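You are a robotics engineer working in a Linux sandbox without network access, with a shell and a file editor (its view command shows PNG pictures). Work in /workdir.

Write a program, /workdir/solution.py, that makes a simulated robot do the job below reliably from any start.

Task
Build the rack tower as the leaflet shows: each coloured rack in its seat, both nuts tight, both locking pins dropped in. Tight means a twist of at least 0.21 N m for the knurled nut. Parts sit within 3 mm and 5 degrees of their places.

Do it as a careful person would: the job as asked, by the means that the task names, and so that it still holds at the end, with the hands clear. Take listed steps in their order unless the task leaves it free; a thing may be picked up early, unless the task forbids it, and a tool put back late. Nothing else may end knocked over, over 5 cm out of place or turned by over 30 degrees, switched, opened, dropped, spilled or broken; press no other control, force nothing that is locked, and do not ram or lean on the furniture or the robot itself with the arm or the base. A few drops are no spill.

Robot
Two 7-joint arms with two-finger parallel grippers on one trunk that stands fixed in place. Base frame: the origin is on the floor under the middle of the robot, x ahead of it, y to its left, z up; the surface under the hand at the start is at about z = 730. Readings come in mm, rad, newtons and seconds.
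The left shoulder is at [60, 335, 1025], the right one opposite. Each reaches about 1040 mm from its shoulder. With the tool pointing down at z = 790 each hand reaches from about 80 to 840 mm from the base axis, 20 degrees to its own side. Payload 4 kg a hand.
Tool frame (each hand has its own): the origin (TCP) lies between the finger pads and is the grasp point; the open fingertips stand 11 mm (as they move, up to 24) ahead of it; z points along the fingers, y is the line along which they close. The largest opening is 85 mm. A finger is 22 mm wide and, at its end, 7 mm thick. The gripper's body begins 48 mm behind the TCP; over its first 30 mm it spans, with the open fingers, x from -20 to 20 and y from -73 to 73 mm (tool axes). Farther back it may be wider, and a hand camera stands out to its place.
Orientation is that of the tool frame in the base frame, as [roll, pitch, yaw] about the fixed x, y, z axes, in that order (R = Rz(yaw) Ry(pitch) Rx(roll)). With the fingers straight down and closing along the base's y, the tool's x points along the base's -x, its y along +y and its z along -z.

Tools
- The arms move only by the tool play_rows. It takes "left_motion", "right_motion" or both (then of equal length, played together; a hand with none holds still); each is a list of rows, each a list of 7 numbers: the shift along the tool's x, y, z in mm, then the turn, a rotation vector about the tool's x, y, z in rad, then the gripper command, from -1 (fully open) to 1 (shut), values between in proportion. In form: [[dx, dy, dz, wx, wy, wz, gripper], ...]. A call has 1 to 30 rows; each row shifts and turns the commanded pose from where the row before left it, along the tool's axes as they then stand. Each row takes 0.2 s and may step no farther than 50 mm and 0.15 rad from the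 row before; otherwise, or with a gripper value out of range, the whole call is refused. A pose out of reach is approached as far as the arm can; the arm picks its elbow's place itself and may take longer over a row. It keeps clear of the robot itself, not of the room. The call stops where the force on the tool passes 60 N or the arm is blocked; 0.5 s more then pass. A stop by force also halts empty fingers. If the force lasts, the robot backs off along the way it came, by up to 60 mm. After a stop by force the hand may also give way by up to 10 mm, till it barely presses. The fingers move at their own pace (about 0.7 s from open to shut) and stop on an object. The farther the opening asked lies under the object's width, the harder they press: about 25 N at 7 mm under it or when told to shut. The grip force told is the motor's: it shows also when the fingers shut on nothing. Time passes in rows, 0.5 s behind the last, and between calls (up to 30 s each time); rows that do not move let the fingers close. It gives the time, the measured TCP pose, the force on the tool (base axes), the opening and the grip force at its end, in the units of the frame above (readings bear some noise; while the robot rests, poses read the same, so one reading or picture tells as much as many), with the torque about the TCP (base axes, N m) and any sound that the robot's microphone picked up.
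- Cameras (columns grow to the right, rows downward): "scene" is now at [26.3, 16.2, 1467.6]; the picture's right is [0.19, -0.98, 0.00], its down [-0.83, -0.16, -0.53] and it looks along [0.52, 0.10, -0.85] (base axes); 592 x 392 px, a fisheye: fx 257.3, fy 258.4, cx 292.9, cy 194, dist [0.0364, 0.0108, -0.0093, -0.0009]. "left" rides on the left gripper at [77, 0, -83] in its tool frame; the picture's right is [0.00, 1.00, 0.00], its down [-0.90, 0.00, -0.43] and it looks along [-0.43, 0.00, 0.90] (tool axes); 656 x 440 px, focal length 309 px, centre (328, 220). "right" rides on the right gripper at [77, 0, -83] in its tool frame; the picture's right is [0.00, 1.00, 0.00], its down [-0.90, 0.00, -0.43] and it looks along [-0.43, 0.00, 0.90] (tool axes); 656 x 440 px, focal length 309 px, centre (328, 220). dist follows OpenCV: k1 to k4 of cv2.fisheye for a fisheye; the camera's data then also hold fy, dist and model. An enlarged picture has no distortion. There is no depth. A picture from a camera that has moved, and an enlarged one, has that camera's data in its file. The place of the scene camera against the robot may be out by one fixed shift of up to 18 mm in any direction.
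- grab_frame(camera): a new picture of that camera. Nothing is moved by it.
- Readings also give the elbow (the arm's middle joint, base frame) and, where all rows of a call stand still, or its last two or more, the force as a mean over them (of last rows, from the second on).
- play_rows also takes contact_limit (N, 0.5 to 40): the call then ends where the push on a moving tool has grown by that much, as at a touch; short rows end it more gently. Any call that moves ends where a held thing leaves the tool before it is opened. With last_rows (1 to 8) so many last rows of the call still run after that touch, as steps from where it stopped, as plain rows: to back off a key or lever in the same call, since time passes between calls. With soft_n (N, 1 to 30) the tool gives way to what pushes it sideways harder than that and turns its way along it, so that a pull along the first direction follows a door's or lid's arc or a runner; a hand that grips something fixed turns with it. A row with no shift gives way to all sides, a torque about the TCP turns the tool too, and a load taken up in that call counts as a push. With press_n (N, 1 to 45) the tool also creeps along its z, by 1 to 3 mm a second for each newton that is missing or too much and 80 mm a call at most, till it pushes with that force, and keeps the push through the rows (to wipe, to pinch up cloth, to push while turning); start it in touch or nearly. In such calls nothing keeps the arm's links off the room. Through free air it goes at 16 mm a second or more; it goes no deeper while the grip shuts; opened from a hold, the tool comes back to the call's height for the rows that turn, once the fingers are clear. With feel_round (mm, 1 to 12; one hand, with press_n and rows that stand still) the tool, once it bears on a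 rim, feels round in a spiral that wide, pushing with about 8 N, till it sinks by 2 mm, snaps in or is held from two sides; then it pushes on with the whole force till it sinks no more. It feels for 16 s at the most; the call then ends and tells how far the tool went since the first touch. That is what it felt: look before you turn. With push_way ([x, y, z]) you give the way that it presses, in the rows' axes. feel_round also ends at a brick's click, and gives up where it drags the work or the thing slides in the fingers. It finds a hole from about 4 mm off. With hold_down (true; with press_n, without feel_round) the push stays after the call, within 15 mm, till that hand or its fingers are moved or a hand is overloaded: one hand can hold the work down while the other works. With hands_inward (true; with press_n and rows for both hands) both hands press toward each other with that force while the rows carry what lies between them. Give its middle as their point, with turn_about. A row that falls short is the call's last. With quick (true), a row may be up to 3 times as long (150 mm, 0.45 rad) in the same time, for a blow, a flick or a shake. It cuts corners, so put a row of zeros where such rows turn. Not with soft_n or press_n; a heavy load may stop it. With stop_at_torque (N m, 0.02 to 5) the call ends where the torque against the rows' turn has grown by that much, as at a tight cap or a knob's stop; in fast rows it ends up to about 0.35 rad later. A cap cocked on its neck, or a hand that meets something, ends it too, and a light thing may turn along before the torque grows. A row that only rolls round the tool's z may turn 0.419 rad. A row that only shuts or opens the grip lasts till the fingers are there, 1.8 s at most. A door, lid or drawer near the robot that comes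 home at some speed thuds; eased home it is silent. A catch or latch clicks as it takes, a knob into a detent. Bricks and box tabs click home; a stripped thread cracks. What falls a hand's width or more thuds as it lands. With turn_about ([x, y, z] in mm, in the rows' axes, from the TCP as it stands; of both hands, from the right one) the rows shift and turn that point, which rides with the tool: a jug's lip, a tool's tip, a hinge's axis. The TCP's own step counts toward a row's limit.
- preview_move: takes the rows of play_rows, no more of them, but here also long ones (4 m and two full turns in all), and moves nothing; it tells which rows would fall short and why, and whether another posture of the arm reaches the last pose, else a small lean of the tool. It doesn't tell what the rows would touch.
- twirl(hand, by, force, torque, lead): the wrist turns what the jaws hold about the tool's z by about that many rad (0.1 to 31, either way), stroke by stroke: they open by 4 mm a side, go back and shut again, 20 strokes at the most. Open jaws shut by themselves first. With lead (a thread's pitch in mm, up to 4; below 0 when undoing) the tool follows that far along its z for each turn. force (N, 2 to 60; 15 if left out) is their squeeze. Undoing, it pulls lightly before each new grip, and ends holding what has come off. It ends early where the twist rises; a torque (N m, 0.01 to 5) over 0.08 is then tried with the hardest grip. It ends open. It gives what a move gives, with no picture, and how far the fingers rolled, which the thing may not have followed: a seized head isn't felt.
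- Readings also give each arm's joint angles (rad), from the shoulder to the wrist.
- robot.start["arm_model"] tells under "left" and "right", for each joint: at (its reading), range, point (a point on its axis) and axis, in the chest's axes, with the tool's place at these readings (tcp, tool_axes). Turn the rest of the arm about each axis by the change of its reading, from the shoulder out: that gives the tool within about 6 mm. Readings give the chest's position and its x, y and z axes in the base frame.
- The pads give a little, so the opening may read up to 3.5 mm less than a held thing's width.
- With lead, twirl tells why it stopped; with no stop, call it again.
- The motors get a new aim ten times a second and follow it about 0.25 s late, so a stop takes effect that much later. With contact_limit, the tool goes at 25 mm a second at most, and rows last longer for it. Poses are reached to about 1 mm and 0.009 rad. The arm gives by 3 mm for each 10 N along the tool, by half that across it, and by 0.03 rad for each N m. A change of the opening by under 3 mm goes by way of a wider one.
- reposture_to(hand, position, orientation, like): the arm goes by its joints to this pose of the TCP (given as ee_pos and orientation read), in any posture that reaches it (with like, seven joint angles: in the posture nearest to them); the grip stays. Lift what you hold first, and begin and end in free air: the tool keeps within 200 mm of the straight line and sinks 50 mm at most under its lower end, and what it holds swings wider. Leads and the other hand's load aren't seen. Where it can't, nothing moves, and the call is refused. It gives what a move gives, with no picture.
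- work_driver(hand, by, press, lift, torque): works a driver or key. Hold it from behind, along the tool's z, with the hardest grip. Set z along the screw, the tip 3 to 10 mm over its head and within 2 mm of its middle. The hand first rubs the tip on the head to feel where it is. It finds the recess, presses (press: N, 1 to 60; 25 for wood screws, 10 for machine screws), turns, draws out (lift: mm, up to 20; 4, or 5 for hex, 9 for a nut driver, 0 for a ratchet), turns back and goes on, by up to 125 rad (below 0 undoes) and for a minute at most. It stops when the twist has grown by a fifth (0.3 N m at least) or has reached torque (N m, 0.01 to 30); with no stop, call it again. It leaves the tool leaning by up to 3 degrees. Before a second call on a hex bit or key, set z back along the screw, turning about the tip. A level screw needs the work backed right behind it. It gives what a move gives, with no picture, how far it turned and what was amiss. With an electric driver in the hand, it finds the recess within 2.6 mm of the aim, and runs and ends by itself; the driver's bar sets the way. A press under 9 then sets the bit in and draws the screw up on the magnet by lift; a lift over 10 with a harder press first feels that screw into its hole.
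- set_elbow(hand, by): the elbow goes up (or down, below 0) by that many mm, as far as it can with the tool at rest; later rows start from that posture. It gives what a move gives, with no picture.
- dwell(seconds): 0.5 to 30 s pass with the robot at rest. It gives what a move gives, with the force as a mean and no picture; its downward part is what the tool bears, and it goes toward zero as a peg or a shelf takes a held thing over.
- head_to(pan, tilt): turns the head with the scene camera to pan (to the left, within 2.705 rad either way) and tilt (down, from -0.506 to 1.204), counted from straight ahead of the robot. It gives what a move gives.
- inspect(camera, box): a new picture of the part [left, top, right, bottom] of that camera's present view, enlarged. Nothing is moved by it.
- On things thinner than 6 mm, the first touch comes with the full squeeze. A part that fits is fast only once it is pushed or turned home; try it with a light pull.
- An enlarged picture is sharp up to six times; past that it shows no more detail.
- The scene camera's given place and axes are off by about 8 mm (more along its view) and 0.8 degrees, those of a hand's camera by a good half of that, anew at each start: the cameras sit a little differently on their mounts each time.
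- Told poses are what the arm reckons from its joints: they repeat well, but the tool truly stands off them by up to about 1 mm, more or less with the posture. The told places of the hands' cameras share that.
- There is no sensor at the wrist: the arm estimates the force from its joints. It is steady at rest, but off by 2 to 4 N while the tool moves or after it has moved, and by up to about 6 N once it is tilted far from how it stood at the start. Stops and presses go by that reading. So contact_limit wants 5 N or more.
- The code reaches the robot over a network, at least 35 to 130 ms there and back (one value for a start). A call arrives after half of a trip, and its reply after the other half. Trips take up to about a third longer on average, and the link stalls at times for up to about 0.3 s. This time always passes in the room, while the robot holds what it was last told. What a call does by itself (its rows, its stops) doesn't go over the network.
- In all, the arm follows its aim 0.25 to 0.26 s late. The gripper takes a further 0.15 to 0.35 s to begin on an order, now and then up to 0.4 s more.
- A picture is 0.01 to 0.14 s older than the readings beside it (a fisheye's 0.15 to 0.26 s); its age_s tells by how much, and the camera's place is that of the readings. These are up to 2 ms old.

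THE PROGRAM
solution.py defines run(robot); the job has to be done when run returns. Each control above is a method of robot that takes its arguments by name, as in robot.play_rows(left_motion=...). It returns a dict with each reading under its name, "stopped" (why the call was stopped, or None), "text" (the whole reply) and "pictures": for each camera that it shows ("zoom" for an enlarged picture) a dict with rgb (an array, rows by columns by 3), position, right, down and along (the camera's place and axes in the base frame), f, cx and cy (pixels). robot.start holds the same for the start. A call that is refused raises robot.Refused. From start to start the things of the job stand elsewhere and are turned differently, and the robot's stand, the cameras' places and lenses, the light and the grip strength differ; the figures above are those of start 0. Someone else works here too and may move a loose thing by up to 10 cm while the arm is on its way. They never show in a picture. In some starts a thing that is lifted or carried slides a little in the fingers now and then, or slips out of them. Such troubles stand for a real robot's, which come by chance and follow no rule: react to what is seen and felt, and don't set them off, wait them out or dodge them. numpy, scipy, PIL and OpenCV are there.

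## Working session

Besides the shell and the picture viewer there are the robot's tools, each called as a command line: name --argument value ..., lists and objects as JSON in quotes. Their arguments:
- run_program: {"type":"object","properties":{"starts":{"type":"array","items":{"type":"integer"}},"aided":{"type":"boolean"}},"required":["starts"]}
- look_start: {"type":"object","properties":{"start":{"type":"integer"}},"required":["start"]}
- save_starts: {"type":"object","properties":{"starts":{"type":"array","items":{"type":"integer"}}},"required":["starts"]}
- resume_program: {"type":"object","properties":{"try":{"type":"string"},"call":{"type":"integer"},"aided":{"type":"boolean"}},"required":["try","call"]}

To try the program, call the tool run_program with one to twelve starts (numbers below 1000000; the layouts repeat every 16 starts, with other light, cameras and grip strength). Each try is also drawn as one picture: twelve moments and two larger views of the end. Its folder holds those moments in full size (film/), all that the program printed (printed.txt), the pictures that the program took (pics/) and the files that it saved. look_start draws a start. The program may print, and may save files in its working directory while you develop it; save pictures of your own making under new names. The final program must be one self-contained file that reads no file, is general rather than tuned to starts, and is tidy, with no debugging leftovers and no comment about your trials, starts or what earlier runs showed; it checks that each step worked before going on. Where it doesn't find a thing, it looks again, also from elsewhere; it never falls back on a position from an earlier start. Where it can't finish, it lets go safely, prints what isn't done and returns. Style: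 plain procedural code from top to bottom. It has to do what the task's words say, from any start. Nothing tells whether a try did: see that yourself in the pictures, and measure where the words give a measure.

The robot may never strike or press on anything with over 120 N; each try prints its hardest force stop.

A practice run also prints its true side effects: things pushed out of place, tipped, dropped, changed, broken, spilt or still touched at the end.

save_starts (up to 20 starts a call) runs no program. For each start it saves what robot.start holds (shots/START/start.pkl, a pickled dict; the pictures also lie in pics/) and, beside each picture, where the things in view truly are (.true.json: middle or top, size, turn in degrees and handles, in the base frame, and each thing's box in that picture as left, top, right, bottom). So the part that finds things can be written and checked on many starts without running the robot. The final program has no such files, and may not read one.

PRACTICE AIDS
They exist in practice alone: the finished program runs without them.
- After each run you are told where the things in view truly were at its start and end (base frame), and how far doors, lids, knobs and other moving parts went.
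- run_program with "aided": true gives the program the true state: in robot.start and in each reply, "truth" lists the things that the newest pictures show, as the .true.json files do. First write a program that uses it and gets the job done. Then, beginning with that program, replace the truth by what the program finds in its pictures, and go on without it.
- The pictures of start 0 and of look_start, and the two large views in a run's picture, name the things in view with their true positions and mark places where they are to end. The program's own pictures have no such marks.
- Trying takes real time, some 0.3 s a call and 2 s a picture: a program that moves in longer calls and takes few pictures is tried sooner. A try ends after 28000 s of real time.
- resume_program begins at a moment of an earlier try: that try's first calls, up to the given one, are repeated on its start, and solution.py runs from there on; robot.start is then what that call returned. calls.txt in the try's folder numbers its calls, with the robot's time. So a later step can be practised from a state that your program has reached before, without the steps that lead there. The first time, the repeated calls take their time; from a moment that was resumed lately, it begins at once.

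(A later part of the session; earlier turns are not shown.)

```bash
cd /workdir; sed -n 1,300p src/h_job.py
```

```text
# ------------------------------------------------------------------ keeping stock

KIT = {"leaflet": 1, "shelf": 2, "top plate": 1, "rack": 6, "spacer": 6, "nut": 2, "pin": 2}
HOLDER = [shift(x, -406, 4) for x in (24, 84)]
UNKNOWN = (np.array([box((420, 1200), (-700, 800), (TABLE_Z, 935))]), UPRIGHT)


def middle_of(thing):
    return place_of(thing["pose"], MODELS[thing["kind"]]["middle"])


def loose(job):
    return [thing for thing in job.things if thing["state"] == "loose" and thing["kind"] != "leaflet"]


def missing(job):
    counts = {kind: count - sum(thing["kind"] == kind for thing in job.things) for kind, count in KIT.items()}
    return {kind: count for kind, count in counts.items() if count > 0}


def missing_colours(job):
    return [colour for colour in COLOURS if all(thing["name"] != colour + " rack" for thing in job.things)]


def new_thing(kind, pose, share, fallen):
    return {"kind": kind, "name": kind, "pose": pose, "support": share, "fallen": fallen, "state": "loose"}


def forget(job, thing):
    job.things = [other for other in job.things if other is not thing]


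def miscoloured(job, thing, views):
    """Whether another colour than its own plainly shows where a rack is thought to stand."""
    return (thing["kind"] == "rack" and lean_of(thing["pose"]) < 0.3
            and likeness(tone_of(MODELS["rack"], thing["pose"], views, scene(job, thing)), thing["name"][:-5]) < -0.2)


def named_racks(job, racks, views):
    """Those of some newly found racks that have one of the missing colours, named after it."""
    colours, costs = missing_colours(job), []
    for rack in racks:
        tone = tone_of(MODELS["rack"], rack["pose"], showing(views, middle_of(rack), 6), scene(job))
        trust = 1 + rack["support"] - 0.25 * doubtful("rack", rack["pose"])
        costs.append([(norm(tone / tone.max() - COLOURS[colour]) - trust) * (likeness(tone, colour) > -0.08)
                      for colour in colours])
    pairs = zip(*linear_sum_assignment(costs)) if racks else ()
    return [dict(racks[row], name=colours[column] + " rack") for row, column in pairs if costs[row][column] < 0]


def take_stock(job, views, area=AREA, fallen=False):
    """Forget the loose things in an area that the views don't bear out, and look there for all that are missing."""
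    for thing in loose(job):
        middle = middle_of(thing)
        if ((area[0] + 30 < middle[:2]) & (middle[:2] < area[1] - 30)).all():
            near = showing(views, middle, 3)
            share, count = support(MODELS[thing["kind"]], thing["pose"], near, scene(job, thing))
            if count > 40 and (share < 0.35 or miscoloured(job, thing, near)):
                forget(job, thing)
    for slot in job.board @ np.array(HOLDER):
        if "pin" in missing(job) and all(apart(thing["pose"], slot)[0] > 20 for thing in job.things):
            pose, share = refine("pin", slot, views, scene(job))
            if share > 0.45:
                job.things.append(new_thing("pin", pose, share, False))
    for colour in missing_colours(job) if fallen else ():
        standing = [entry for entry in find_things({"rack": 1}, [colour], views, scene(job), area) if entry[2] > 0.6]
        for entry in standing or (fallen_rack(colour, views, scene(job)) if colour != "white" else []):
            job.things.append(dict(new_thing(*entry, fallen), name=colour + " rack"))
    found = [new_thing(*entry, fallen)
             for entry in find_things(missing(job), missing_colours(job), views, scene(job), area, fallen)]
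    job.things += named_racks(job, [thing for thing in found if thing["kind"] == "rack"], views)
    job.things += [thing for thing in found if thing["kind"] != "rack"]


def sweep(job, hand, wish=(None, 24, 410)):
    """Views of one hand's half of the table."""
    spots = ((350, 130), (560, 130), (770, 130), (770, 420), (560, 420), (350, 420))
    return [view for x, y in spots for view in look_at(job, hand, np.array([x, 50 + SIDE[hand] * y, TABLE_Z]), [wish])]


def look_around(job, hand, place, fallen=False):
    """Take stock anew near a place."""
    target = np.r_[place[:2], TABLE_Z + 20]
    views = look_at(job, hand, target, [(0, 25, 330), (60, 5, 330), (-60, 5, 330), (0, 45, 330)])
    take_stock(job, views, around(frame(target), 190), fallen)


def look_everywhere(job):
    """Take stock anew of the whole table, from other sides each time, then also of what may lie on other things."""
    job.searches += 1
    swing, lean = ((0, 35), (60, 10), (-60, 10))[job.searches % 3]
    views = [view for hand in HANDS for view in sweep(job, hand, (swing * SIDE[hand], lean, 380))]
    take_stock(job, views)
    for area in (around(job.base, 190), AREA):
        if missing(job):
            take_stock(job, views, area, fallen=True)


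def nearest_hand(place):
    return min(HANDS, key=lambda hand: norm(place - shoulder(hand)))


def first_survey(job):
    """Find the base, measure the cameras against it and take stock. Gives whether that worked."""
    views, base = [], None
    for count, hand in enumerate(HANDS * 2):
        views += sweep(job, hand, (None, 24 + 12 * (count > 1), 410))
        base = find_base(views) if base is None else base
        if base is not None:
            views += look_at(job, hand, place_of(base, (0, 0, 50)), [
                (90 * SIDE[hand], 10, 330), (0, 50, 330), (0, 0, 350), (-90 * SIDE[hand], 10, 330)])
            measured = calibrate(views, base) if count else None
            if measured:
                job.base, job.errors = measured
                job.board = job.base.copy()
                job.fixed = [(BOARD, job.board), (MODELS["base"]["solids"], job.base)]
                take_stock(job, [corrected(job, view) for view in views])
                return True
    return False


def clear_doubts(job):
    """Look again at the things that showed poorly, and for those that didn't show."""
    for thing in loose(job):
        if thing["support"] < (0.65 if MODELS[thing["kind"]]["paint"] == "dark" else 0.5):
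            forget(job, thing)
            look_around(job, nearest_hand(middle_of(thing)), middle_of(thing))
    for _ in range(2):
        if missing(job):
            look_everywhere(job)


def measure_base(job, views):
    """The base's pose on the mat as the views show it, and its support."""
    model, sigma, reaches = MODELS["base"], (3, 3, 0.05, 1e-4, 1e-4, 0.02), (4, 3, 2, 1.5, 1)
    built = [(MODELS[thing["kind"]]["solids"], thing["pose"]) for thing in job.things if thing["state"] == "built"]

    def measured(start):
        moved = start @ inv(job.base)
        return best_fit(model, [start], views, [(BOARD, job.board)] + [(solids, moved @ pose) for solids, pose in built],
                        sigma, reaches)

    best = measured(job.base)
    if best[1] < 0.55:
        starts = [job.base @ shift(x, y) @ turn("z", angle) for x, y, angle in product(*[(-5, 0, 5)] * 2, (-0.05, 0, 0.05))]
        starts += [frame((*pose[:2, 3], job.base[2, 3]), pose[:3, :3])
                   for _, pose in candidates("base", views, around(job.base, 250), 6, {})]
        best = max([best] + [measured(start) for start in starts], key=lambda entry: entry[1])
        best = measured(best[0])
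    return best


def follow_base(job, hand, goal):
    """Measure the base anew. If it has slid on the mat, the tower and the goal go with it."""
    views = look_at(job, hand, place_of(job.base, (0, 0, 50)), [(0, 30, 330), (70, 10, 330), (-70, 10, 330)])
    pose, share = measure_base(job, views)
    if share > 0.33 and max(apart(pose @ shift(y=y), job.base @ shift(y=y))[0] for y in (-ROD_Y, ROD_Y)) > 1:
        built = [thing for thing in job.things if thing["state"] == "built"]
        for each in [goal] + built + [thing["goal"] for thing in built]:
            each["pose"] = pose @ inv(job.base) @ each["pose"]
        job.base[:] = pose
    job.jolted = False


def find_fallen(job, hand, thing, place):
    """Look for a thing that is not where it should be: near a place with either hand, then all over."""
    forget(job, thing)
    for each in (hand, OTHER[hand]):
        if thing["kind"] in missing(job):
            look_around(job, each, place, fallen=True)
    if thing["kind"] in missing(job):
        look_everywhere(job)


# ------------------------------------------------------------------ taking

def holding(job):
    return width_of(job, job.held["hand"]) > 0.6 * job.held["grip"]["width"]


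def held_pose(job):
    return tool_of(job, job.held["hand"]) @ job.held["pose"]


def track(job, thing, view):
    """A loose thing's pose as a close view shows it, and its support."""
    model, others = MODELS[thing["kind"]], scene(job, thing)
    pose = settled(model, thing["pose"], [view], others, (6, 4, 3, 2, 1.5, 1)[2 * int(slanted(thing["pose"])):])
    if thing["kind"] in ROUND:
        pose = pose @ turn("z", -yaw_of(inv(thing["pose"]) @ pose))
    share = support(model, pose, [view], others)[0] * (not miscoloured(job, thing, [view]))
    return (collar_down(pose, [view], others) if thing["kind"] == "nut" else pose), share


def let_go(job, rise):
    """Open the fingers a little and draw them up and away."""
    hand = job.held["hand"]
    set_fingers(job, hand, min(max(job.held["grip"]["width"], width_of(job, hand)) + RELEASE, 85))
    job.held["thing"].update(pose=held_pose(job), state="loose")
    job.held = None
    tool = tool_of(job, hand)
    move(job, hand, shift(z=25) @ tool, within_reach(hand, shift(z=max(rise, 50)) @ tool))


def take(job, thing, plan):
    """Look closely at a thing, grip it and lift it clear. Gives whether the hand has closed on it."""
    hand, grip, kind = plan["hand"], plan["grip"], thing["kind"]
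    thing["pose"], tool = plan["pose"], plan["pose"] @ grip["pose"]
    doubts = sum(norm(failed[:3, 3] - tool[:3, 3]) < 40 for _, failed in job.failed)
    job.failed.append((hand, tool))
    job.opening[hand] = grip["opening"]
    if not travel(job, hand, within_reach(hand, raised(tool, HOVER))):
        return False
    pose, share = track(job, thing, look(job, hand))
    if share > max((0.41 if kind in ROUND or slanted(pose) else 0.5) - 0.08 * doubts, 0.3):
        distance, angle = apart(pose, thing["pose"])
        thing["pose"], tool = pose, pose @ grip["pose"]
        if distance > 6 or angle > 0.15:
            job.failed.pop()
            return False
        move(job, hand, raised(tool, LIFT), tool, contact_limit=12)
        if apart(tool_of(job, hand), tool)[0] < 3:
            set_fingers(job, hand, 0)
            width, taken = width_of(job, hand), tool_of(job, hand)
            if -5 < width - grip["width"] < (12 if grip["cost"] >= ROUGH else 2.5) and width > 2:
                lift = max(LIFT, 15 - clearance([pose], MODELS[kind]["skin"], relief(scene(job, thing))[0])[0])
                gripped = small(step_of(inv(taken) @ tool) * (1, 0, 1, 0, 1, 0)) @ inv(grip["pose"])
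                job.held = {"thing": thing, "hand": hand, "grip": grip, "width": width, "taken": taken, "lift": lift,
                            "gripped": gripped, "pose": gripped}
                thing["state"] = "held"
                move(job, hand, shift(z=lift) @ taken)
                return True
            set_fingers(job, hand, grip["opening"])
        move(job, hand, raised(tool_of(job, hand), HOVER))
    forget(job, thing)
    if doubts % 3 == 2:
        look_everywhere(job)
    if kind in missing(job):
        look_around(job, hand, middle_of(thing), thing["fallen"])
    return False


def meeting(job, grip):
    """The pose in which the hand that holds a plate best offers it to the other hand's grip."""
    hand, heights = job.held["hand"], relief(scene(job))[3]
    offers = np.array([pointing((430, y, z), rad(bearing * SIDE[hand]), rad(90)) @ spin
                       for y, z, bearing, spin in product((0, 80, -80), (1040, 1100), (-90, -70), SPINS)])
    plates = offers @ job.held["pose"]
    takes = plates @ grip["pose"]
    costs = postures(hand, offers)[1] + 10 * np.maximum(takes[:, 2, 2], 0)
    costs += postures(OTHER[hand], takes)[1] + postures(OTHER[hand], takes @ shift(z=-2 * HOVER))[1]
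    body, skin = gripper_skin(85)[1], MODELS[job.held["thing"]["kind"]]["skin"]
    for poses, points in ((offers, body), (takes, body), (plates, skin)):
        costs += 20 * (clearance(poses, points, heights) < 25)
    return offers[costs.argmin()]


def hand_over(job, goal):
    """Pass a plate that is held from behind to the other hand, which takes its handle. Gives whether it did."""
    held, kind = job.held, job.held["thing"]["kind"]
    giver, taker, grip = held["hand"], OTHER[held["hand"]], GRIPS[kind][0]
    held["pose"], job.opening[taker] = held["grip"]["squared"], grip["opening"]
    if not (travel(job, giver, meeting(job, grip)) and holding(job)):
        return False
    if not travel(job, taker, held_pose(job) @ grip["pose"] @ shift(z=-2 * HOVER)):
        return False
    move(job, taker, held_pose(job) @ grip["pose"] @ shift(z=-HOVER))
    tool = tool_of(job, giver)
    starts = [tool @ shift(z=slide) @ turn("y", swing) @ held["pose"]
              for slide, swing in product((0, 6), np.arange(-3, 4) * 0.1)]
    pose, share = best_fit(MODELS[kind], starts, [look(job, taker)], [(gripper_solids(width_of(job, giver)), tool)],
                           (3, 3, 3, 0.04, 0.04, 0.04), (6, 4, 3, 2, 1.5))
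    tool = (pose if share > 0.4 else held_pose(job)) @ grip["pose"]
    move(job, taker, tool @ shift(z=-LIFT), tool, contact_limit=12)
    if apart(tool_of(job, taker), tool)[0] < 5:
        set_fingers(job, taker, 0)
    passed = -2.5 < width_of(job, taker) - grip["width"] < 3.5
    leaver, opening = (giver, held["grip"]["opening"]) if passed else (taker, grip["opening"])
    set_fingers(job, leaver, opening)
    move(job, leaver, tool_of(job, leaver) @ shift(z=-2 * HOVER))
    if passed:
        held.update(hand=taker, grip=grip, width=width_of(job, taker), taken=goal["pose"] @ grip["pose"], lift=LIFT,
                    gripped=inv(grip["pose"]), pose=inv(grip["pose"]))
    return passed


def in_hand(job, view):
    """The pose of the held thing in the tool frame, and its support. A slide has to show, the more so the odder it is."""
    kind, tool = job.held["thing"]["kind"], view["tool"]
    model, before = HELD_MODELS[kind], tool @ job.held["gripped"]
    up = raised(tool, 1)[:3, 3] - tool[:3, 3]
    pads = frame(place_of(tool, (0, 0, 14)), np.column_stack([np.cross(tool[:3, 1], up), tool[:3, 1], up]))
    tilts = (0,) if kind in ("pin", "nut") else (0, -0.06, 0.06)

    def fitted(across, down, tilt):
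        start = pads @ small((across, 0, -down, 0, tilt, 0)) @ inv(pads) @ before
        sigma = (0.3, 0.1, 0.3, 0.005 if kind == "pin" else 0.002, 0.006 if len(tilts) > 1 else 1e-4, 0.002)
        pose = fit(model, start, [view], [], sigma, (3, 2, 1.5, 1, 1), pads)
        x, _, z, _, angle, _ = step_of(inv(pads) @ pose @ inv(before) @ pads)
        share = support(model, pose, [view], [])[0]
```

```bash
cd /workdir; sed -n 300,600p src/h_job.py
```

```text
        share = support(model, pose, [view], [])[0]
        return share - 0.025 * abs(x) - 0.006 * abs(z) - 0.03 * max(z, 0) - abs(angle), inv(tool) @ pose, share

    best = fitted(0, 0, 0)
    for starts, enough in ((product((0, -2.5, 2.5), (0, 3.5, 7, 11), tilts), 0.75),
                           (product((0, -6, 6), (0, 7, 14, 19), [k * tilt for k in (1, 3, 5) for tilt in tilts]), 0.45)):
        if best[2] < enough:
            slid = max((fitted(*start) for start in set(starts)), key=lambda entry: entry[0])
            best = slid if slid[0] > best[0] + 0.03 else best
    return best[1:]


# ------------------------------------------------------------------ putting

# How far short of its seat a part may stop and still be on its way in.
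SLACK = {"spacer": 15, "rack": 12, "shelf": 12, "top plate": 12, "nut": 11, "pin": 20}
PITCH, TIGHT = 1.25, 0.32
# The tip of a held pin hardly shows its offset toward the camera, so after a miss these offsets are tried in turn.
PIN_OFFSETS = (0, 3, -3, 6, -6, 0, 0)


def seat_error(job, goal, view):
    """The shift that brings a goal onto its seat as a view shows the plate or the base that has it."""
    kind = job.held["thing"]["kind"]
    plates = [thing for thing in job.things if thing["state"] == "built" and thing["kind"] in PLATES]
    carrier = plates[-1] if plates and kind in ("rack", "pin") else None
    model, guess, meant = ((MODELS[carrier["kind"]], carrier["pose"], carrier["goal"]["pose"]) if carrier else
                           (MODELS["base"], job.base, job.base))
    others = [entry for entry in scene(job) if entry[1] is not guess or entry[0] is not model["solids"]]
    others.append((MODELS[kind]["solids"], held_pose(job)))
    pose = fit(model, guess, [view], others, (0.25, 0.25, 0.05, 1e-4, 1e-4, 1e-3 if carrier else 1e-4), (2, 1.5, 1))
    seat = place_of(pose @ inv(meant), goal["pose"][:3, 3])
    return shift(*(seat - goal["pose"][:3, 3])[:2])


def note_sag(job):
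    """A rack that has slid through the fingers hangs by its caps, which are narrower than its block."""
    held, tool = job.held, tool_of(job, job.held["hand"])
    if held["thing"]["kind"] == "rack" and held["width"] > 49 > width_of(job, held["hand"]):
        held["pose"] = held["gripped"] = inv(raised(tool, 20)) @ tool @ held["gripped"]
        held["width"] = width_of(job, held["hand"])


def line_up(job, goal):
    """Hold the thing over its goal, checked by the camera. Gives the pose that it is to be let go in, or None."""
    held = job.held
    hand, kind = held["hand"], held["thing"]["kind"]
    middle, error = MODELS[kind]["middle"], UPRIGHT
    cost, planned = best_put(hand, kind, goal, held["grip"], relief(scene(job)), tool_of(job, hand))
    for looks in range(5):
        if not holding(job) or not np.isfinite(cost):
            return None
        note_sag(job)
        aim, width = error @ planned, width_of(job, hand)
        rise = goal["rise"] + (place_of(goal["pose"], middle) - place_of(aim, middle))[2]
        above = shift(z=rise) @ aim @ inv(held["pose"])
        distance, angle = apart(tool_of(job, hand), above)
        if move(job, hand, above) if distance < 12 and angle < 0.15 else not travel(job, hand, above):
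            return None
        if looks > 2 or looks and distance < 3 and angle < 0.04 and width_of(job, hand) > width - 3:
            return aim
        note_sag(job)
        view = look(job, hand)
        held["pose"] = in_hand(job, view)[0]
        if goal["seat"]:
            error = seat_error(job, goal, view)
    return None


def height_left(job, aim):
    """How far the held thing still is above its aim."""
    middle = MODELS[job.held["thing"]["kind"]]["middle"]
    return (place_of(held_pose(job), middle) - place_of(aim, middle))[2]


def lower(job, aim, feel):
    """Lower the held thing to its aim, or till it touches; with feel it seeks its way from there. Gives what is left."""
    hand, kind = job.held["hand"], job.held["thing"]["kind"]
    move(job, hand, shift(z=-2) @ aim @ inv(job.held["pose"]), contact_limit=10)
    job.jolted |= height_left(job, aim) > (3 if kind == "rack" else SLACK[kind])
    if holding(job) and height_left(job, aim) > SLACK[kind] and feel:
        play(job, hand, [[0.0] * 6 + [1]] * 2, press_n=12, feel_round=4, push_way=(-tool_of(job, hand)[2, :3]).tolist())
        if holding(job) and height_left(job, aim) > SLACK[kind]:
            move(job, hand, shift(z=-2 - height_left(job, aim)) @ tool_of(job, hand), contact_limit=10)
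    return height_left(job, aim)


def screw_down(job, aim):
    """Turn the held nut down its rod. Gives whether it got tight on the plate; if not, it is turned off again."""
    hand, rolled = job.held["hand"], 0
    for _ in range(10):
        job.now = job.robot.twirl(hand=hand, by=min(31, 60 - rolled), lead=PITCH, torque=TIGHT)
        rolled += job.now["fingers rolled"]
        if job.now["stopped"] or rolled > 58:
            break
    if "twist" in str(job.now["stopped"]) and (rolled > 26 or height_left(job, aim) < 2):
        return True
    for _ in range(6):
        if width_of(job, hand) > job.held["width"] + 3 and height_left(job, aim) < SLACK["nut"]:
            job.now = job.robot.twirl(hand=hand, by=-31, lead=-PITCH)
    set_fingers(job, hand, 0)
    return False


def put(job, goal):
    """Bring the held thing onto its goal, and let go of it there. Gives whether it got that far."""
    hand, kind = job.held["hand"], job.held["thing"]["kind"]
    for attempt in range(len(PIN_OFFSETS) - 1 if kind == "pin" and goal["seat"] else 4):
        aim = line_up(job, goal)
        if aim is None:
            return False
        above = tool_of(job, hand)
        left = lower(job, aim, goal["seat"] and kind not in ("pin", "rack"))
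        if not holding(job):
            return False
        if left < (3 if kind == "rack" and not attempt else SLACK[kind]):
            if kind != "nut" or not goal["seat"] or screw_down(job, aim):
                let_go(job, 0 if kind == "pin" else above[2, 3] - tool_of(job, hand)[2, 3])
                return True
        if move(job, hand, above):
            return False
        if kind == "pin":
            nudge = turn("y", (PIN_OFFSETS[attempt + 1] - PIN_OFFSETS[attempt]) / 170)
            job.held["pose"] = job.held["gripped"] = nudge @ job.held["gripped"]
    return False


def put_back(job):
    """Set the held thing down where it was taken from."""
    hand, taken = job.held["hand"], job.held["taken"]
    for _ in range(2):
        if holding(job) and not travel(job, hand, shift(z=job.held["lift"] + 10) @ taken):
            move(job, hand, shift(z=30) @ tool_of(job, hand))
    if holding(job):
        tool = tool_of(job, hand)
        move(job, hand, shift(z=taken[2, 3] - tool[2, 3]) @ tool, contact_limit=10)
    if holding(job):
        let_go(job, HOVER)


def sits(thing, goal):
    """Whether a thing is in a seat, as closely as the pictures tell."""
    off = middle_of(thing) - middle_of(dict(thing, pose=goal["pose"]))
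    return (norm(off[:2]) < 4.5 and off[2] < 3
            and min(apart(thing["pose"], goal["pose"] @ same)[1] for same in SYMMETRIES[thing["kind"]]) < 0.14)


def check_seat(job, hand, thing, goal, slipped):
    """Find out where a thing is that has left the hand over its seat."""
    model, others, left = MODELS[thing["kind"]], scene(job, thing), thing["pose"]
    target = place_of(goal["pose"], model["middle"] * (1, 1, 1.8 if thing["kind"] == "pin" else 1))
    views, felt = [look(job, hand)], not slipped and sits(thing, goal)
    for wishes in ([], [(0, 35, 240), (50, 15, 240)]):
        views += look_at(job, hand, target, wishes)
        thing["pose"] = fit(model, goal["pose"], views, others, (1, 1, 0.1, 0.002, 0.002, 0.01), (4, 3, 2, 1.5, 1))
        share = support(model, thing["pose"], views, others)[0]
        if felt and share > 0.6:
            return
    starts = [shift(z=z) @ goal["pose"] for z in np.arange(0, goal["rise"], 6)]
    higher, better = best_fit(model, starts, views, others, (2, 2, 3, 0.03, 0.03, 0.03), (4, 3, 2, 1.5, 1))
    if better > max(0.5, share + 0.1):
        thing.update(pose=higher, fallen=True)
    elif share < 0.45:
        follow_base(job, hand, goal)
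        find_fallen(job, hand, thing, left[:3, 3])
        if not slipped and thing["kind"] in missing(job):
            job.things.append(thing)


def carry(job, thing, plan):
    """Try once to bring a thing to the goal of a plan. It ends with an empty hand."""
    if not take(job, thing, plan):
        return
    goal = plan["goal"]
    ready = "squared" not in plan["grip"] or hand_over(job, goal)
    hand = job.held["hand"]
    arrived = ready and put(job, goal)
    if not arrived:
        put_back(job)
    slipped = job.held is not None
    if slipped:
        thing.update(pose=held_pose(job), state="loose")
        job.held = None
        move(job, hand, within_reach(hand, shift(z=40) @ tool_of(job, hand)))
    elif not arrived:
        thing["pose"] = at_rest(MODELS[thing["kind"]], thing["pose"], scene(job, thing))
    else:
        job.failed.pop()
    at_seat = goal["seat"] and (arrived or slipped and norm((middle_of(thing) - goal["pose"][:3, 3])[:2]) < 25)
    if goal["seat"] and (job.jolted or not arrived):
        follow_base(job, hand, goal)
    if arrived and (thing["kind"] == "nut" or not goal["seat"]):
        thing.update(pose=goal["pose"], tight=goal["seat"], fallen=False)
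    elif at_seat:
        check_seat(job, hand, thing, goal, slipped)
    elif slipped:
        find_fallen(job, hand, thing, middle_of(thing))
    elif goal["seat"] and missing(job):
        look_around(job, hand, goal["pose"][:3, 3], fallen=True)


# ------------------------------------------------------------------ the job

def plan_for(job, thing, goal, later=None):
    """A plan that brings a thing toward its goal; with later, to a spot that is clear of those solids too.

    The pose of a slanted rack is known too roughly for a seat, so it is first set down.
    """
    others = scene(job, thing)
    if thing["kind"] == "rack" and slanted(thing["pose"]):
        later = later or job.fixed
    return plan_move(thing["kind"], thing["pose"], goal, job.board, relief(others), job.failed,
                     later and relief(others + later))


def make_room(job, things):
    """Move those of the things that the tower would bury or put out of reach before their turn comes."""
    steps = leaflet_steps()
    tower = [(MODELS[kind]["solids"], job.base @ shift(*place)) for kind, _, place in steps]
    last = {name: index for index, (_, name, _) in enumerate(steps)}
    for thing in things:
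        index = last[thing["name"]]
        later = relief(scene(job, thing) + tower[:index])
        if any(other is thing for other in job.things) and not takings(thing["kind"], thing["pose"], later):
            plan = plan_for(job, thing, seat_goal(thing["kind"], steps[index][2], job.base), tower[:index])
            if plan:
                carry(job, thing, plan)


def free_up(job, thing):
    """Move a loose neighbour that keeps the hands from a thing. Gives whether there was one."""
    def gap(other):
        return norm(middle_of(other) - middle_of(thing))

    for other in sorted((other for other in loose(job) if other is not thing and gap(other) < 220), key=gap):
        kind, place = next(step[::2] for step in leaflet_steps()[::-1] if step[1] == other["name"])
        without = [entry for entry in scene(job, thing) if entry[1] is not other["pose"]]
        if takings(thing["kind"], thing["pose"], relief(without)):
            room = (np.array([cylinder(*middle_of(thing)[:2], 90, (TABLE_Z, TABLE_Z + 30))]), UPRIGHT)
            plan = plan_for(job, other, seat_goal(kind, place, job.base), [room])
            if plan:
                carry(job, other, plan)
                return True
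    return False


def build(job, kind, name, place):
    """Bring a part to its seat, by way of a free spot if need be. Gives whether it is seen to sit there."""
    goal, searches = seat_goal(kind, place, job.base), job.searches
    for _ in range(14):
        make_room(job, [thing for thing in loose(job) if thing["fallen"] and thing["name"] != name])
        things = [thing for thing in loose(job) if thing["name"] == name]
        plans = [(plan, thing) for thing in things for plan in [plan_for(job, thing, goal)] if plan]
        if plans:
            plan, thing = min(plans, key=lambda entry: entry[0]["cost"] - 10 * entry[1]["fallen"])
            carry(job, thing, plan)
        elif not any(free_up(job, thing) for thing in things):
            if job.searches > searches + 2:
                return False
            for thing in things:
                forget(job, thing)
                look_around(job, nearest_hand(middle_of(thing)), middle_of(thing))
            look_everywhere(job)
        for thing in loose(job):
            if thing["name"] == name and sits(thing, goal) and (kind != "nut" or thing.get("tight")):
                thing.update(state="built", goal=goal)
                return True
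    return False


def run(robot):
    job = SimpleNamespace(robot=robot, now=robot.start, errors=dict.fromkeys(HANDS, (UPRIGHT, UPRIGHT)),
                          opening=dict.fromkeys(HANDS, 85), base=None, board=None, fixed=[UNKNOWN], things=[],
                          held=None, failed=[], searches=0, jolted=False)
    steps = leaflet_steps()
    try:
        if first_survey(job):
            clear_doubts(job)
            make_room(job, loose(job))
            while steps and build(job, *steps[0]):
                steps.pop(0)
    except robot.Refused as refusal:
        print("The robot refused a move:", refusal)
    with suppress(robot.Refused):
        if job.held:
            put_back(job)
        for hand in HANDS:
            park(job, hand)
    print("Not done: " + ", ".join(name for _, name, _ in steps) if steps else "The tower is built.")
```

```bash
cd /workdir; cat dev/lg.sh dev/an.sh; grep -n "== step" runs/021_start119/log.txt | tail -3; wc -l runs/021_start119/log.txt; tail -90 runs/021_start119/log.txt | cut -c1-190
```

```text
#!/bin/bash
# lg.sh run fromstep [tostep]
awk -v a=$2 -v b=${3:-99} '/== step/{s=$4} s+0>=a && s+0<=b' /workdir/runs/$1/log.txt | sed -E 's/ +/ /g; s/\[ /[/g; s/ \]/]/g; s/stopped in row ([0-9]+) \((left|right) hand\): the force on the tool changed.*/TOUCH/; s/play_rows \{.contact_limit.: ([0-9]+)\}/c\1/; s/-0\.([] ])/0\1/g; s/([0-9])\.([] ])/\1\2/g' | cut -c1-${W:-170}
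#!/bin/bash
# an.sh run [from] [to]: only the unusual lines
W=400 /workdir/dev/lg.sh $1 ${2:-0} ${3:-99} | awk '/== step/{s="s"$4; next} /left the tool|DROPPED|BOARD|STOCK|PUT BACK|LINE UP|CHANGE|FREE UP|took False|REFUSED|sighting|went since|relay|heard|Traceback|Error|screwed|travel .* False/{print s,$0; next} / left [0-9]/{if ($3>3) print s,$0}' | sed -E "s/TEXT .*went since the first touch/FELT/; s/stopped in row [0-9]+ \((left|right) hand\): the held thing left the tool; the commanded pose is now the measured one/SLIP/; s/play_rows \{\}//" | cut -c1-${W:-150}
137:794 == step 8 call 447 ('rack', 'yellow rack', (0, 50, 63))
147:825 == step 9 call 466 ('rack', 'green rack', (0, -50, 63))
157:860 == step 10 call 485 ('shelf', 'shelf', (0, 0, 109))
229 runs/021_start119/log.txt
806   #454 play_rows {'contact_limit': 12} F [ 2.3 -2.5 -1.1] w 74.7 
813   took True w 52.8
818  v89 in_hand [ 0.2 -0.  -0.5 -0.   0.2  0. ] sup 0.79 0.0s true[-1.  0.  0.] tilt 1
818   seat [0.54 0.78 0.  ]
819   #462 play_rows {'contact_limit': 10} F [ 1.1 -1.9 -2.1] w 52.8 
821   left -1.7 off [-0.5 -0.1 -1.7  0.3  0.1  0.1]
825  v90 seat check False [-0.   1.  -0.   0.  -0.  -0.1] sup 0.86 true[-0.  1. -2.] tilt 0
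825 == step 9 call 466 ('rack', 'green rack', (0, -50, 63))
825 take green rack [ 452. -232.  738.] left cost 0.4 lean [ 9. -9. 90.] seat
840  v91 track green rack [ 452. -232.  738.] [ 0.1  1.2 -0.   0.  -0.  -0. ] sup 0.74 true[-0. -1.  1.] tilt 0
840   #473 play_rows {'contact_limit': 12} F [ 0.6 -1.9  0.1] w 75.3 
848   took True w 52.8
852  v92 in_hand [ 0.6 -0.  -0.2 -0.  -0.3  0. ] sup 0.85 0.0s true[-0. -1.  0.] tilt 0
852   seat [0.57 0.82 0.  ]
854   #481 play_rows {'contact_limit': 10} F [ 1.5 -0.6 -0.1] w 52.8 
856   left -1.4 off [ 0.1 -0.3 -1.4 -0.1  0.1  0.1]
860  v93 seat check False [ 0.8  0.1 -0.  -0.   0.  -0.3] sup 0.80 true[ 1.  0. -2.] tilt 0
860 == step 10 call 485 ('shelf', 'shelf', (0, 0, 109))
860 take shelf [489. 371. 746.] left cost 0.0 lean [-0.  0.  0.] seat
866  v94 track shelf [489. 371. 746.] [ 0.4 -0.1 -0.   0.  -0.   0.1] sup 0.78 true[ 0. -1. -0.] tilt 0
866   #490 play_rows {'contact_limit': 12} F [ 0.6 -1.1  0.9] w 27.3 
872   took True w 6.0
876   DROPPED shelf [622.  80. 959.] w 0.0
876   travel left False [619.  81. 971.] [ 1.8 -0.4 24.8 -0.3  0.2  0.2] [ 0.26  0.83 -0.44  0.81  0.31  1.55 -0.57]
876 LINE UP failed, w 0.0
876 PUT BACK, still held: True
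892 BOARD [ 0.  0.  0.  0.  0. -0.]
918 BOARD [ 0.  0.  0.  0.  0. -0.]
937 STOCK v107 4 views 197s {} shelf[796.  83. 753.]/132/0.73 true[-185.   -4.   60.] tilt 0
937  v107 seat check True [-0.7 -0.8  0.   0.   0.  -0.2] sup 0.13 true[ -0.  -2. -52.] tilt 0
937 take shelf [803.  84. 772.] left cost 5.9 lean [-84.  84. -59.] relay [460. 105. 738.]
970  v108 track shelf [803.  84. 772.] [ 0.9 -2.5  0.  -0.  -0.  -0.1] sup 0.24 true[-185.   -2.   61.] tilt 0
985 STOCK v112 4 views 40s {} shelf[757. 137. 771.]/91/0.86 true[-146.  -58.   43.] tilt 0
985   took False w 84.9
985 take shelf [740. 137. 762.] left cost 5.2 lean [-74. -62.  62.] relay [460. 105. 738.]
1020  v113 track shelf [740. 137. 762.] [-0.2 -4.4 -0.   0.  -0.1  0.1] sup 0.60 true[-146.  -54.   43.] tilt 0
1020   #571 play_rows {'contact_limit': 12} F [ 1.6 -0.8  1. ] w 27.6 
1046 STOCK v117 4 views 222s {} shelf[719. 174. 751.]/148/0.63 true[-108.  -95.   63.] tilt 0
1046   took False w 85.2
1046 FREE UP shelf False
1092 STOCK v121 4 views 18s {'shelf': 1}
1157 STOCK v133 12 views 14s {} shelf[549. 163. 772.]/25/0.80 true[-0. -0. -1.] tilt 27
1157 take shelf [564. 159. 760.] right cost 0.4 lean [ -0. -15.  -0.] seat
1178  v134 track shelf [564. 159. 760.] [-0.4 -0.4  0.   0.1 -0.1  0.2] sup 0.75 true[ 0.  0. -1.] tilt 27
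1178   #661 play_rows {'contact_limit': 12} F [ 0.  -1.6 -2.2] w 27.3 
1184   took True w 6.0
1190  v135 in_hand [-0.3 -0.  -0.2 -0.  -0.1 -0. ] sup 0.20 2.8s true[-2. -0.  4.] tilt 43
1190   seat [-0.12 -0.08  0.  ]
1193   #671 play_rows {'contact_limit': 10} F [ 1.5 -0.9 -2.7] w 6.0 stopped in row 1 (right hand): the force on the tool changed by as much as was asked; the commanded pose now lies on the 
1195   #672 play_rows {'press_n': 12, 'feel_round': 4, 'push_way': [-0.27347124297444314, 0.006341296881176717, 0.9618592762041016]} F [ 1.4 -0.3 -2.3] w 6.0 stopped in row 2 (right hand): i
1195    TEXT right joints allow a turn about the tool's z of: [2.269, -4.189] | the right tool went since the first touch: [7.8, 0.2, -13.5] | stopped in row 2 (right hand): it sank and bear
1201   #673 play_rows {'contact_limit': 10} F [ 0.7 -0.9 -1.6] w 6.0 stopped in row 1 (right hand): the force on the tool changed by as much as was asked; the commanded pose now lies on the 
1202   left 67.1 off [15.6 -0.3 67.7  0.2 -3.3  0. ]
1205  v136 in_hand [ 0.   0.   0.1 -0.  -0.  -0. ] sup 0.20 2.6s true[-2.  1.  3.] tilt 40
1205   seat [ 0.02 -0.2   0.  ]
1208   #679 play_rows {'contact_limit': 10} F [ 0.4 -1.6 -4.3] w 6.0 stopped in row 1 (right hand): the force on the tool changed by as much as was asked; the commanded pose now lies on the 
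1210   #680 play_rows {'press_n': 12, 'feel_round': 4, 'push_way': [-0.2773165656644359, 0.0053732738877049204, 0.9607635767116749]} F [ 2.4 -0.9 -3.3] w 6.0 stopped in row 2 (right hand): i
1210    TEXT right joints allow a turn about the tool's z of: [2.618, -4.189] | the right tool went since the first touch: [6.7, -0.3, -12.9] | stopped in row 2 (right hand): it sank and bea
1216   #681 play_rows {'contact_limit': 10} F [ 2.1 -0.9 -4.5] w 6.0 stopped in row 1 (right hand): the force on the tool changed by as much as was asked; the commanded pose now lies on the 
1217   left 66.5 off [15.2 -0.3 67.1 -0.1 -4.   0. ]
1222  v137 in_hand [ 0.3 -0.   0.   0.   0.1 -0. ] sup 0.20 2.7s true[-2.  0.  5.] tilt 41
1222   seat [-0.15  0.06  0.  ]
1225   #687 play_rows {'contact_limit': 10} F [ 1.7  0.3 -4.8] w 6.0 stopped in row 1 (right hand): the force on the tool changed by as much as was asked; the commanded pose now lies on the 
1227   #688 play_rows {'press_n': 12, 'feel_round': 4, 'push_way': [-0.27539445510816607, 0.0034537229643786097, 0.9613251093638204]} F [ 1.3  0.2 -3. ] w 6.0 stopped in row 2 (right hand): 
1227    TEXT right joints allow a turn about the tool's z of: [2.618, -4.189] | the right tool went since the first touch: [8.8, 0.1, -14.0] | stopped in row 2 (right hand): it sank and bear
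1231   #689 play_rows {'contact_limit': 10} F [ 1.3  0.4 -3.7] w 6.0 stopped in row 1 (right hand): the force on the tool changed by as much as was asked; the commanded pose now lies on the 
1233   left 66.4 off [15.6 -0.9 66.9 -0.2 -3.1 -0.1]
1236  v138 in_hand [ 0.4 -0.1  0.2  0.   0.2  0. ] sup 0.21 2.7s true[-3.  1.  3.] tilt 37
1236   seat [-0.25 -0.07  0.  ]
1239   #695 play_rows {'contact_limit': 10} F [ 0.8 -0.3 -4.6] w 6.0 stopped in row 1 (right hand): the force on the tool changed by as much as was asked; the commanded pose now lies on the 
1241   #696 play_rows {'press_n': 12, 'feel_round': 4, 'push_way': [-0.2705843761454316, 0.0015332410114474665, 0.962695042346219]} F [ 0.8 -1.  -3.7] w 6.0 stopped in row 2 (right hand): it
1241    TEXT right joints allow a turn about the tool's z of: [2.618, -4.189] | the right tool went since the first touch: [5.8, -0.1, -11.9] | stopped in row 2 (right hand): it sank and bea
1246   #697 play_rows {'contact_limit': 10} F [ 1.   0.2 -4.7] w 6.0 stopped in row 1 (right hand): the force on the tool changed by as much as was asked; the commanded pose now lies on the 
1247   left 67.3 off [15.1  0.  68.  -0.  -4.4 -0.1]
1253   #703 play_rows {'contact_limit': 10} F [ 1.7 -0.7 -4.9] w 6.0 stopped in row 2 (right hand): the force on the tool changed by as much as was asked; the commanded pose now lies on the 
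1259 PUT BACK, still held: False
1270 BOARD [ 0.  0.  0.  0.  0. -0.]
1270 take shelf [563. 158. 755.] right cost 0.3 lean [-23.  -0. 178.] seat
1278  v142 track shelf [563. 158. 755.] [ 0.7  0.3 -0.  -0.1  0.  -1.6] sup 0.22 true[-10.   4.  10.] tilt 50
1297 STOCK v146 4 views 13s {'shelf': 1}
1297   took False w 85.2
1363   travel right True [ 374. -338. 1001.] [-0.1 -0.4 -0.2  0.  -0.1  0.4] [-1.04  0.05 -0.87  2.   -0.14  1.03  1.16]
1364 STOCK v158 12 views 16s {'shelf': 1}
1364 STOCK v158 12 views 236s {} shelf[693.  71. 749.]/171/0.59 true[-81.  10.  64.] tilt 0
1364 FREE UP shelf False
1415 STOCK v162 4 views 21s {'shelf': 1}
1481 STOCK v174 12 views 20s {'shelf': 1}
1481 STOCK v174 12 views 257s {} shelf[664.  72. 770.]/85/0.77 true[-52.   9.  43.] tilt 0
1481 FREE UP shelf False
1514 END cpu 1482 calls 861 views 174
```

```bash
cd /workdir; cat dev/debug.py; cat dev/t_why.py dev/t_ov.py dev/t_tp.py dev/rv.py
```

```text
# ---- practice only
import pickle, time, traceback, os
from PIL import Image
np.set_printoptions(precision=2, suppress=True, linewidth=200)
_L = open('log.txt', 'w'); _S = SimpleNamespace(n=0, job=None, truth=[], older=[], calls=0)
def _log(*a): print(f"{_S.job.now['time']:.0f}" if _S.job else '', *a, file=_L, flush=True)
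def _d(a, b): s = step_of(inv(a) @ b); return np.r_[s[:3], np.degrees(s[3:])].round(1)
def _w(a, b): return np.r_[b[:3, 3] - a[:3, 3], np.degrees(rotation_vector(b @ inv(a)))].round(1)
class _Spy:
    def __init__(s, r): s.r = r; s.start = r.start; s.Refused = r.Refused
    def __getattr__(s, k):
        def f(**kw):
            try: o = getattr(s.r, k)(**kw)
            except s.r.Refused as e: _log('REFUSED', k, str(e)[:300]); raise
            _S.calls += 1
            if k == 'grab_frame': _S.pic = o['pictures'][kw['camera']]; _S.older = [t for t in _S.truth + _S.older if all(t['name'] != u['name'] for u in o.get('truth', []))][:12]; _S.truth = o.get('truth', [])
            elif k == 'preview_move':
                if any('fall short' in x for x in o): _log('PREVIEW', o['text'][:300].replace('\n', ' '))
            elif k != 'dwell':
                h = kw.get('hand') or ('left' if 'left_motion' in kw else 'right')
                opt = {a: b for a, b in kw.items() if 'motion' not in a and a not in ('position', 'orientation', 'like')}
                snd = [x for x in o['text'].split('\n') if 'sound' in x.lower() or 'hear' in x.lower()]
                if opt or o['stopped'] or snd: _log('  #%d' % _S.calls, k, opt, 'F', np.array(o[h + '_wrist_force']), 'w', o[h + '_gripper_width'], o['stopped'] or '', *snd)
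                if k not in ('play_rows', 'reposture_to') or 'press_n' in kw: _log('   TEXT', ' | '.join(x for x in o['text'].split('\n') if not x.startswith(('left_', 'right_', 'chest', 'head', 'time')))[:700])
            return o
        return f
def _wrap(name, after):
    inner = globals()[name]
    def outer(*a, **k):
        t = time.process_time(); r = inner(*a, **k); after(r, time.process_time() - t, *a, **k); return r
    globals()[name] = outer
def _look(v, dt, job, hand):
    _S.view = v; _S.n += 1; p = dict(_S.pic); p['reading'] = {a: b for a, b in job.now.items() if a not in ('pictures', 'text')}; p.pop('rgb')
    Image.fromarray(_S.pic['rgb']).save(f'v{_S.n:03}.png', compress_level=1)
    p.update(camera=v['camera'], tool=v['tool'], truth=_S.truth, state=_state(job)); pickle.dump(p, open(f'v{_S.n:03}.pkl', 'wb'))
def _state(job): return {k: v for k, v in vars(job).items() if k not in ('robot', 'now')}
def _true(kind, pose):
    mid = place_of(pose, MODELS[kind]['middle']); T = [t for t in _S.truth + _S.older if kind.replace('pin', 'locking') in t['name']]
    if not T: return ''
    t = min(T, key=lambda t: norm(mid - t['centre'])); return f"true{(t['centre'] - mid).round(0)} tilt {t['tilt']}"
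_wrap('look', _look)
_wrap('track', lambda r, dt, job, thing, *a, **k: _log(f' v{_S.n} track', thing['name'], thing['pose'][:3, 3].round(), _w(thing['pose'], r[0]), f'sup {r[1]:.2f}', _true(thing['kind'], r[0])))
_wrap('in_hand', lambda r, dt, job, view: _log(f' v{_S.n} in_hand', _w(shift(z=-14) @ job.held['pose'] @ inv(job.held['pose']) @ shift(z=14), shift(z=-14) @ r[0] @ inv(job.held['pose']) @ shift(z=14)), f'sup {r[1]:.2f} {dt:.1f}s', _true(job.held['thing']['kind'], view['tool'] @ r[0])))
_wrap('seat_error', lambda r, dt, *a: _log('  seat', r[:3, 3].round(2)))
_wrap('lower', lambda r, dt, job, aim, feel: _log('  left', round(r, 1), 'off', _w(aim, held_pose(job))))
_fb = follow_base
def follow_base(job, hand, goal):
    b = job.base.copy(); _fb(job, hand, goal); _log('BOARD', _w(b, job.base))
_wrap('check_seat', lambda r, dt, job, hand, thing, goal, slipped: _log(f' v{_S.n} seat check', slipped, _w(goal['pose'], thing['pose']), f'sup {support(MODELS[thing["kind"]], thing["pose"], [_S.view], scene(job, thing))[0]:.2f}', _true(thing['kind'], goal['pose'])))
_wrap('put_back', lambda r, dt, job: _log('PUT BACK, still held:', bool(job.held)))
_wrap('change_posture', lambda r, dt, job, hand, goal: _log('CHANGE POSTURE', hand, joints_of(job, hand), posture(hand, goal)))
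_wrap('hand_over', lambda r, dt, job, goal: _log(f'HAND OVER v{_S.n}', r, job.held['hand'], [width_of(job, h) for h in HANDS], _true(job.held['thing']['kind'], held_pose(job))))
_wrap('free_up', lambda r, dt, job, thing: _log('FREE UP', thing['name'], r))
_wrap('screw_down', lambda r, dt, job, aim: _log('  screwed', r, round(height_left(job, aim), 1)))
_wrap('line_up', lambda r, dt, job, goal: r is None and _log('LINE UP failed, w', width_of(job, job.held['hand'])))
_wrap('travel', lambda r, dt, job, hand, goal: (not r or abs(joints_of(job, hand) - posture(hand, goal, joints_of(job, hand))).max() > 0.8) and _log('  travel', hand, r, goal[:3, 3].round(), _w(goal, tool_of(job, hand)), joints_of(job, hand)))
_wrap('take_stock', lambda r, dt, job, views, *a, **k: (_log(f'STOCK v{_S.n}', len(views), 'views', f'{dt:.0f}s', missing(job), *[f"{t['name']}{middle_of(t).round()}/{np.degrees(lean_of(t['pose'])):.0f}/{t['support']:.2f} {_true(t['kind'], t['pose']) if len(views) < 20 else ''}" for t in job.things if 'seen' not in t and (len(views) < 20 or t['support'] < 0.65)]), [t.update(seen=1) for t in job.things]))
_take, _build, _run, _first = take, build, run, first_survey
def take(job, thing, plan):
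    g = plan['grip']; _log('take', thing['name'], thing['pose'][:3, 3].round(), plan['hand'], f"cost {plan['cost']:.1f}", 'lean', np.degrees(rotation_vector(g['pose'] @ turn('x', np.pi))).round(), 'seat' if plan['goal']['seat'] else f"relay {plan['goal']['pose'][:3, 3].round()}")
    r = _take(job, thing, plan); _log('  took', r, 'w', width_of(job, plan['hand'])); return r
def build(job, *step):
    _S.step += 1
    if _S.step <= RESUME.get('step', 0): return True
    if _S.step > RESUME.get('last', 99): return False
    _log(f'== step {_S.step} call {_S.calls}', step); pickle.dump(_state(job), open(f'step{_S.step}.pkl', 'wb')); return _build(job, *step)
def first_survey(job):
    _S.job = job; _S.step = 0
    if RESUME.get('state'):
        vars(job).update(pickle.loads(RESUME['state'])); job.board = getattr(job, 'board', None) if getattr(job, 'board', None) is not None else job.base.copy(); job.fixed = [(BOARD, job.board), (MODELS['base']['solids'], job.base)]; [t.setdefault('fallen', False) for t in job.things]; return True
    r = _first(job); _log('base', r and job.base[:3, 3], r and [step_of(e[0])[:3] for e in job.errors.values()]); return r
if RESUME.get('inject'): exec(RESUME['inject'])
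def run(robot):
    try: _run(_Spy(robot))
    except Exception: _log(traceback.format_exc()); print(traceback.format_exc()[-600:])
    _log('END cpu', round(time.process_time()), 'calls', _S.calls, 'views', _S.n)
from rv import *
run,n,k,p,name=sys.argv[1].split(':'); V=[lv(run,i) for i in range(int(n)-int(k)+1,int(n)+1)]; job=V[-1][1]; views=[v for v,_ in V]
take_stock(job,views,around(frame(np.r_[eval(p),0]),190),True)
th=[t for t in loose(job) if t['name']==name][-1]; print(th['pose'].round(2)); print([t['pose'].round(2) for t in job.things if t['kind']=='leaflet'])
maps=relief(scene(job,th)); kind=th['kind']
for g in GRIPS[kind]:
  for S in SYMMETRIES[kind]:
    tool=th['pose']@S@g['pose']; lean=np.degrees(np.arccos(-tool[2,2]))
    if lean>75 or abs(tool[2,1])>.65: continue
    f,b=gripper_skin(g['opening'],g['width']); ab=raised(tool,LIFT)
    print(f"c{g['cost']:.1f} w{g['width']} lean {lean:.0f}",tool[:3,2].round(1),[np.round([postures(h,[t])[1][0] for t in (tool,ab)],1).tolist() for h in HANDS[1:]],[round(float(clearance([t],q,m)[0])) for t in (tool,ab) for q,m in ((f,maps[0]),(b,maps[1]))])
from rv import *
# t_ov.py run:lastview:count:x,y:kind : take_stock, overlay of the newly found thing
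ims=[]
for c in sys.argv[1:]:
    run,n,k,p,kind=c.split(':'); V=[lv(run,i) for i in range(int(n)-int(k)+1,int(n)+1)]; job=V[-1][1]; views=[v for v,_ in V]
    T=[t for v in views for t in v['truth'] if kind in t['name'] and t['tilt']>25][-1]; before=list(job.things); t0=time.time()
    take_stock(job,views,around(frame(np.r_[eval(p),0]),190),True); new=[t for t in job.things if all(t is not b for b in before)]
    print(c,T['centre'],T['tilt'],f'{time.time()-t0:.0f}s',[f"{t['name']}{middle_of(t).round()}/{np.degrees(lean_of(t['pose'])):.0f}/{t['support']:.2f}" for t in new])
    pickle.dump(job,open(f'/tmp/job_{run}_{n}.pkl','wb'))
    for v in showing(views,np.array(T['centre']),4):
        im=cv2.resize((255*(v['rgb']/255)**.8).astype('u1'),None,fx=2,fy=2)
        for t in new:
            if t['kind']==kind:
                for u in seen_edges(MODELS[kind],t['pose'],v,scene(job,t))[1]: cv2.circle(im,tuple((2*u+.5).astype(int)),2,(255,0,0),-1)
        u,w=(2*project(v,np.array([T['centre']]))[0]+400).astype(int); im=np.pad(im,((400,400),(400,400),(0,0)))
        ims.append(cv2.resize(im[w-300:w+300,u-300:u+300],(280,280),interpolation=cv2.INTER_AREA))
sheet(ims,f'view/o{len(sys.argv[1])%2}_{sys.argv[1].split(":")[1]}.png',4)
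from rv import *
# t_tp.py run:lastview:count:x,y:name  : take_stock on recorded views, then the chain of plans
for c in sys.argv[1:]:
    run,n,k,p,name=c.split(':'); V=[lv(run,i) for i in range(int(n)-int(k)+1,int(n)+1)]; job=V[-1][1]; views=[v for v,_ in V]
    before=list(job.things); t0=time.time()
    take_stock(job,views,around(frame(np.r_[eval(p),0]),190),True)
    new=[t for t in job.things if all(t is not b for b in before)]
    print(c,missing(job),f'{time.time()-t0:.0f}s',[f"{t['name']}{middle_of(t).round()}/{np.degrees(lean_of(t['pose'])):.0f}/{t['support']:.2f}" for t in new])
    kind,_,place=[s for s in leaflet_steps() if s[1]==name][0]; goal=seat_goal(kind,place,job.base)
    for th in new:
        if th['name']!=name: continue
        for k in range(5):
            t=time.time(); maps=relief(scene(job,th)); o=takings(kind,th['pose'],maps); t1=time.time()-t
            print(' ',name,middle_of(th).round(),np.degrees(lean_of(th['pose'])).round(),f'takings {t1:.1f}s',[(x['hand'],round(x['cost'],1),x['grip']['cost']) for x in o[:4]])
            p=plan_for(job,th,goal)
            if not p: print('   no plan',time.time()-t); break
            print('   ->',p['hand'],round(p['cost'],1),np.degrees(rotation_vector(p['grip']['pose']@turn('x',np.pi))).round(),p['goal']['seat'],p['goal']['pose'][:3,3].round(),np.degrees(lean_of(p['goal']['pose'])).round(),f'{time.time()-t:.1f}s')
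            if p['goal']['seat']: break
            th['pose']=p['goal']['pose']
from data import *
use(globals(),'abcdefgh')
def lv(run,n):
    path=f'/workdir/runs/{run}/v{n:03}'; v=loadv(path); p=pickle.load(open(path+'.pkl','rb')); v['camera']=p['camera']; v['tool']=p['tool']
    v['gripper']=(v['gripper'][0],p['tool']); v['truth']=p['truth']; job=SimpleNamespace(**p['state']); job.now=p['reading']
    if job.base is not None: job.board=getattr(job,'board',job.base.copy()); job.fixed=[(BOARD,job.board),(MODELS['base']['solids'],job.base)]
    return v,job
def raw(v,box=(178,60,478,360),scale=2,gain=.6):
    return cv2.resize((255*(v['rgb'][box[1]:box[3],box[0]:box[2]]/255)**gain).astype('u1'),None,fx=scale,fy=scale,interpolation=cv2.INTER_CUBIC)
```

```bash
cd /workdir; python3 -c "
from PIL import Image
ns=[104,113,134,135,142,144]
im=Image.new('RGB',(1476,660))
for i,n in enumerate(ns): im.paste(Image.open(f'runs/021_start119/v{n:03}.png').convert('RGB').resize((492,330)),(492*(i%3),330*(i//3)))
im.save('view/a.png')"
```

```text
(no output)
```

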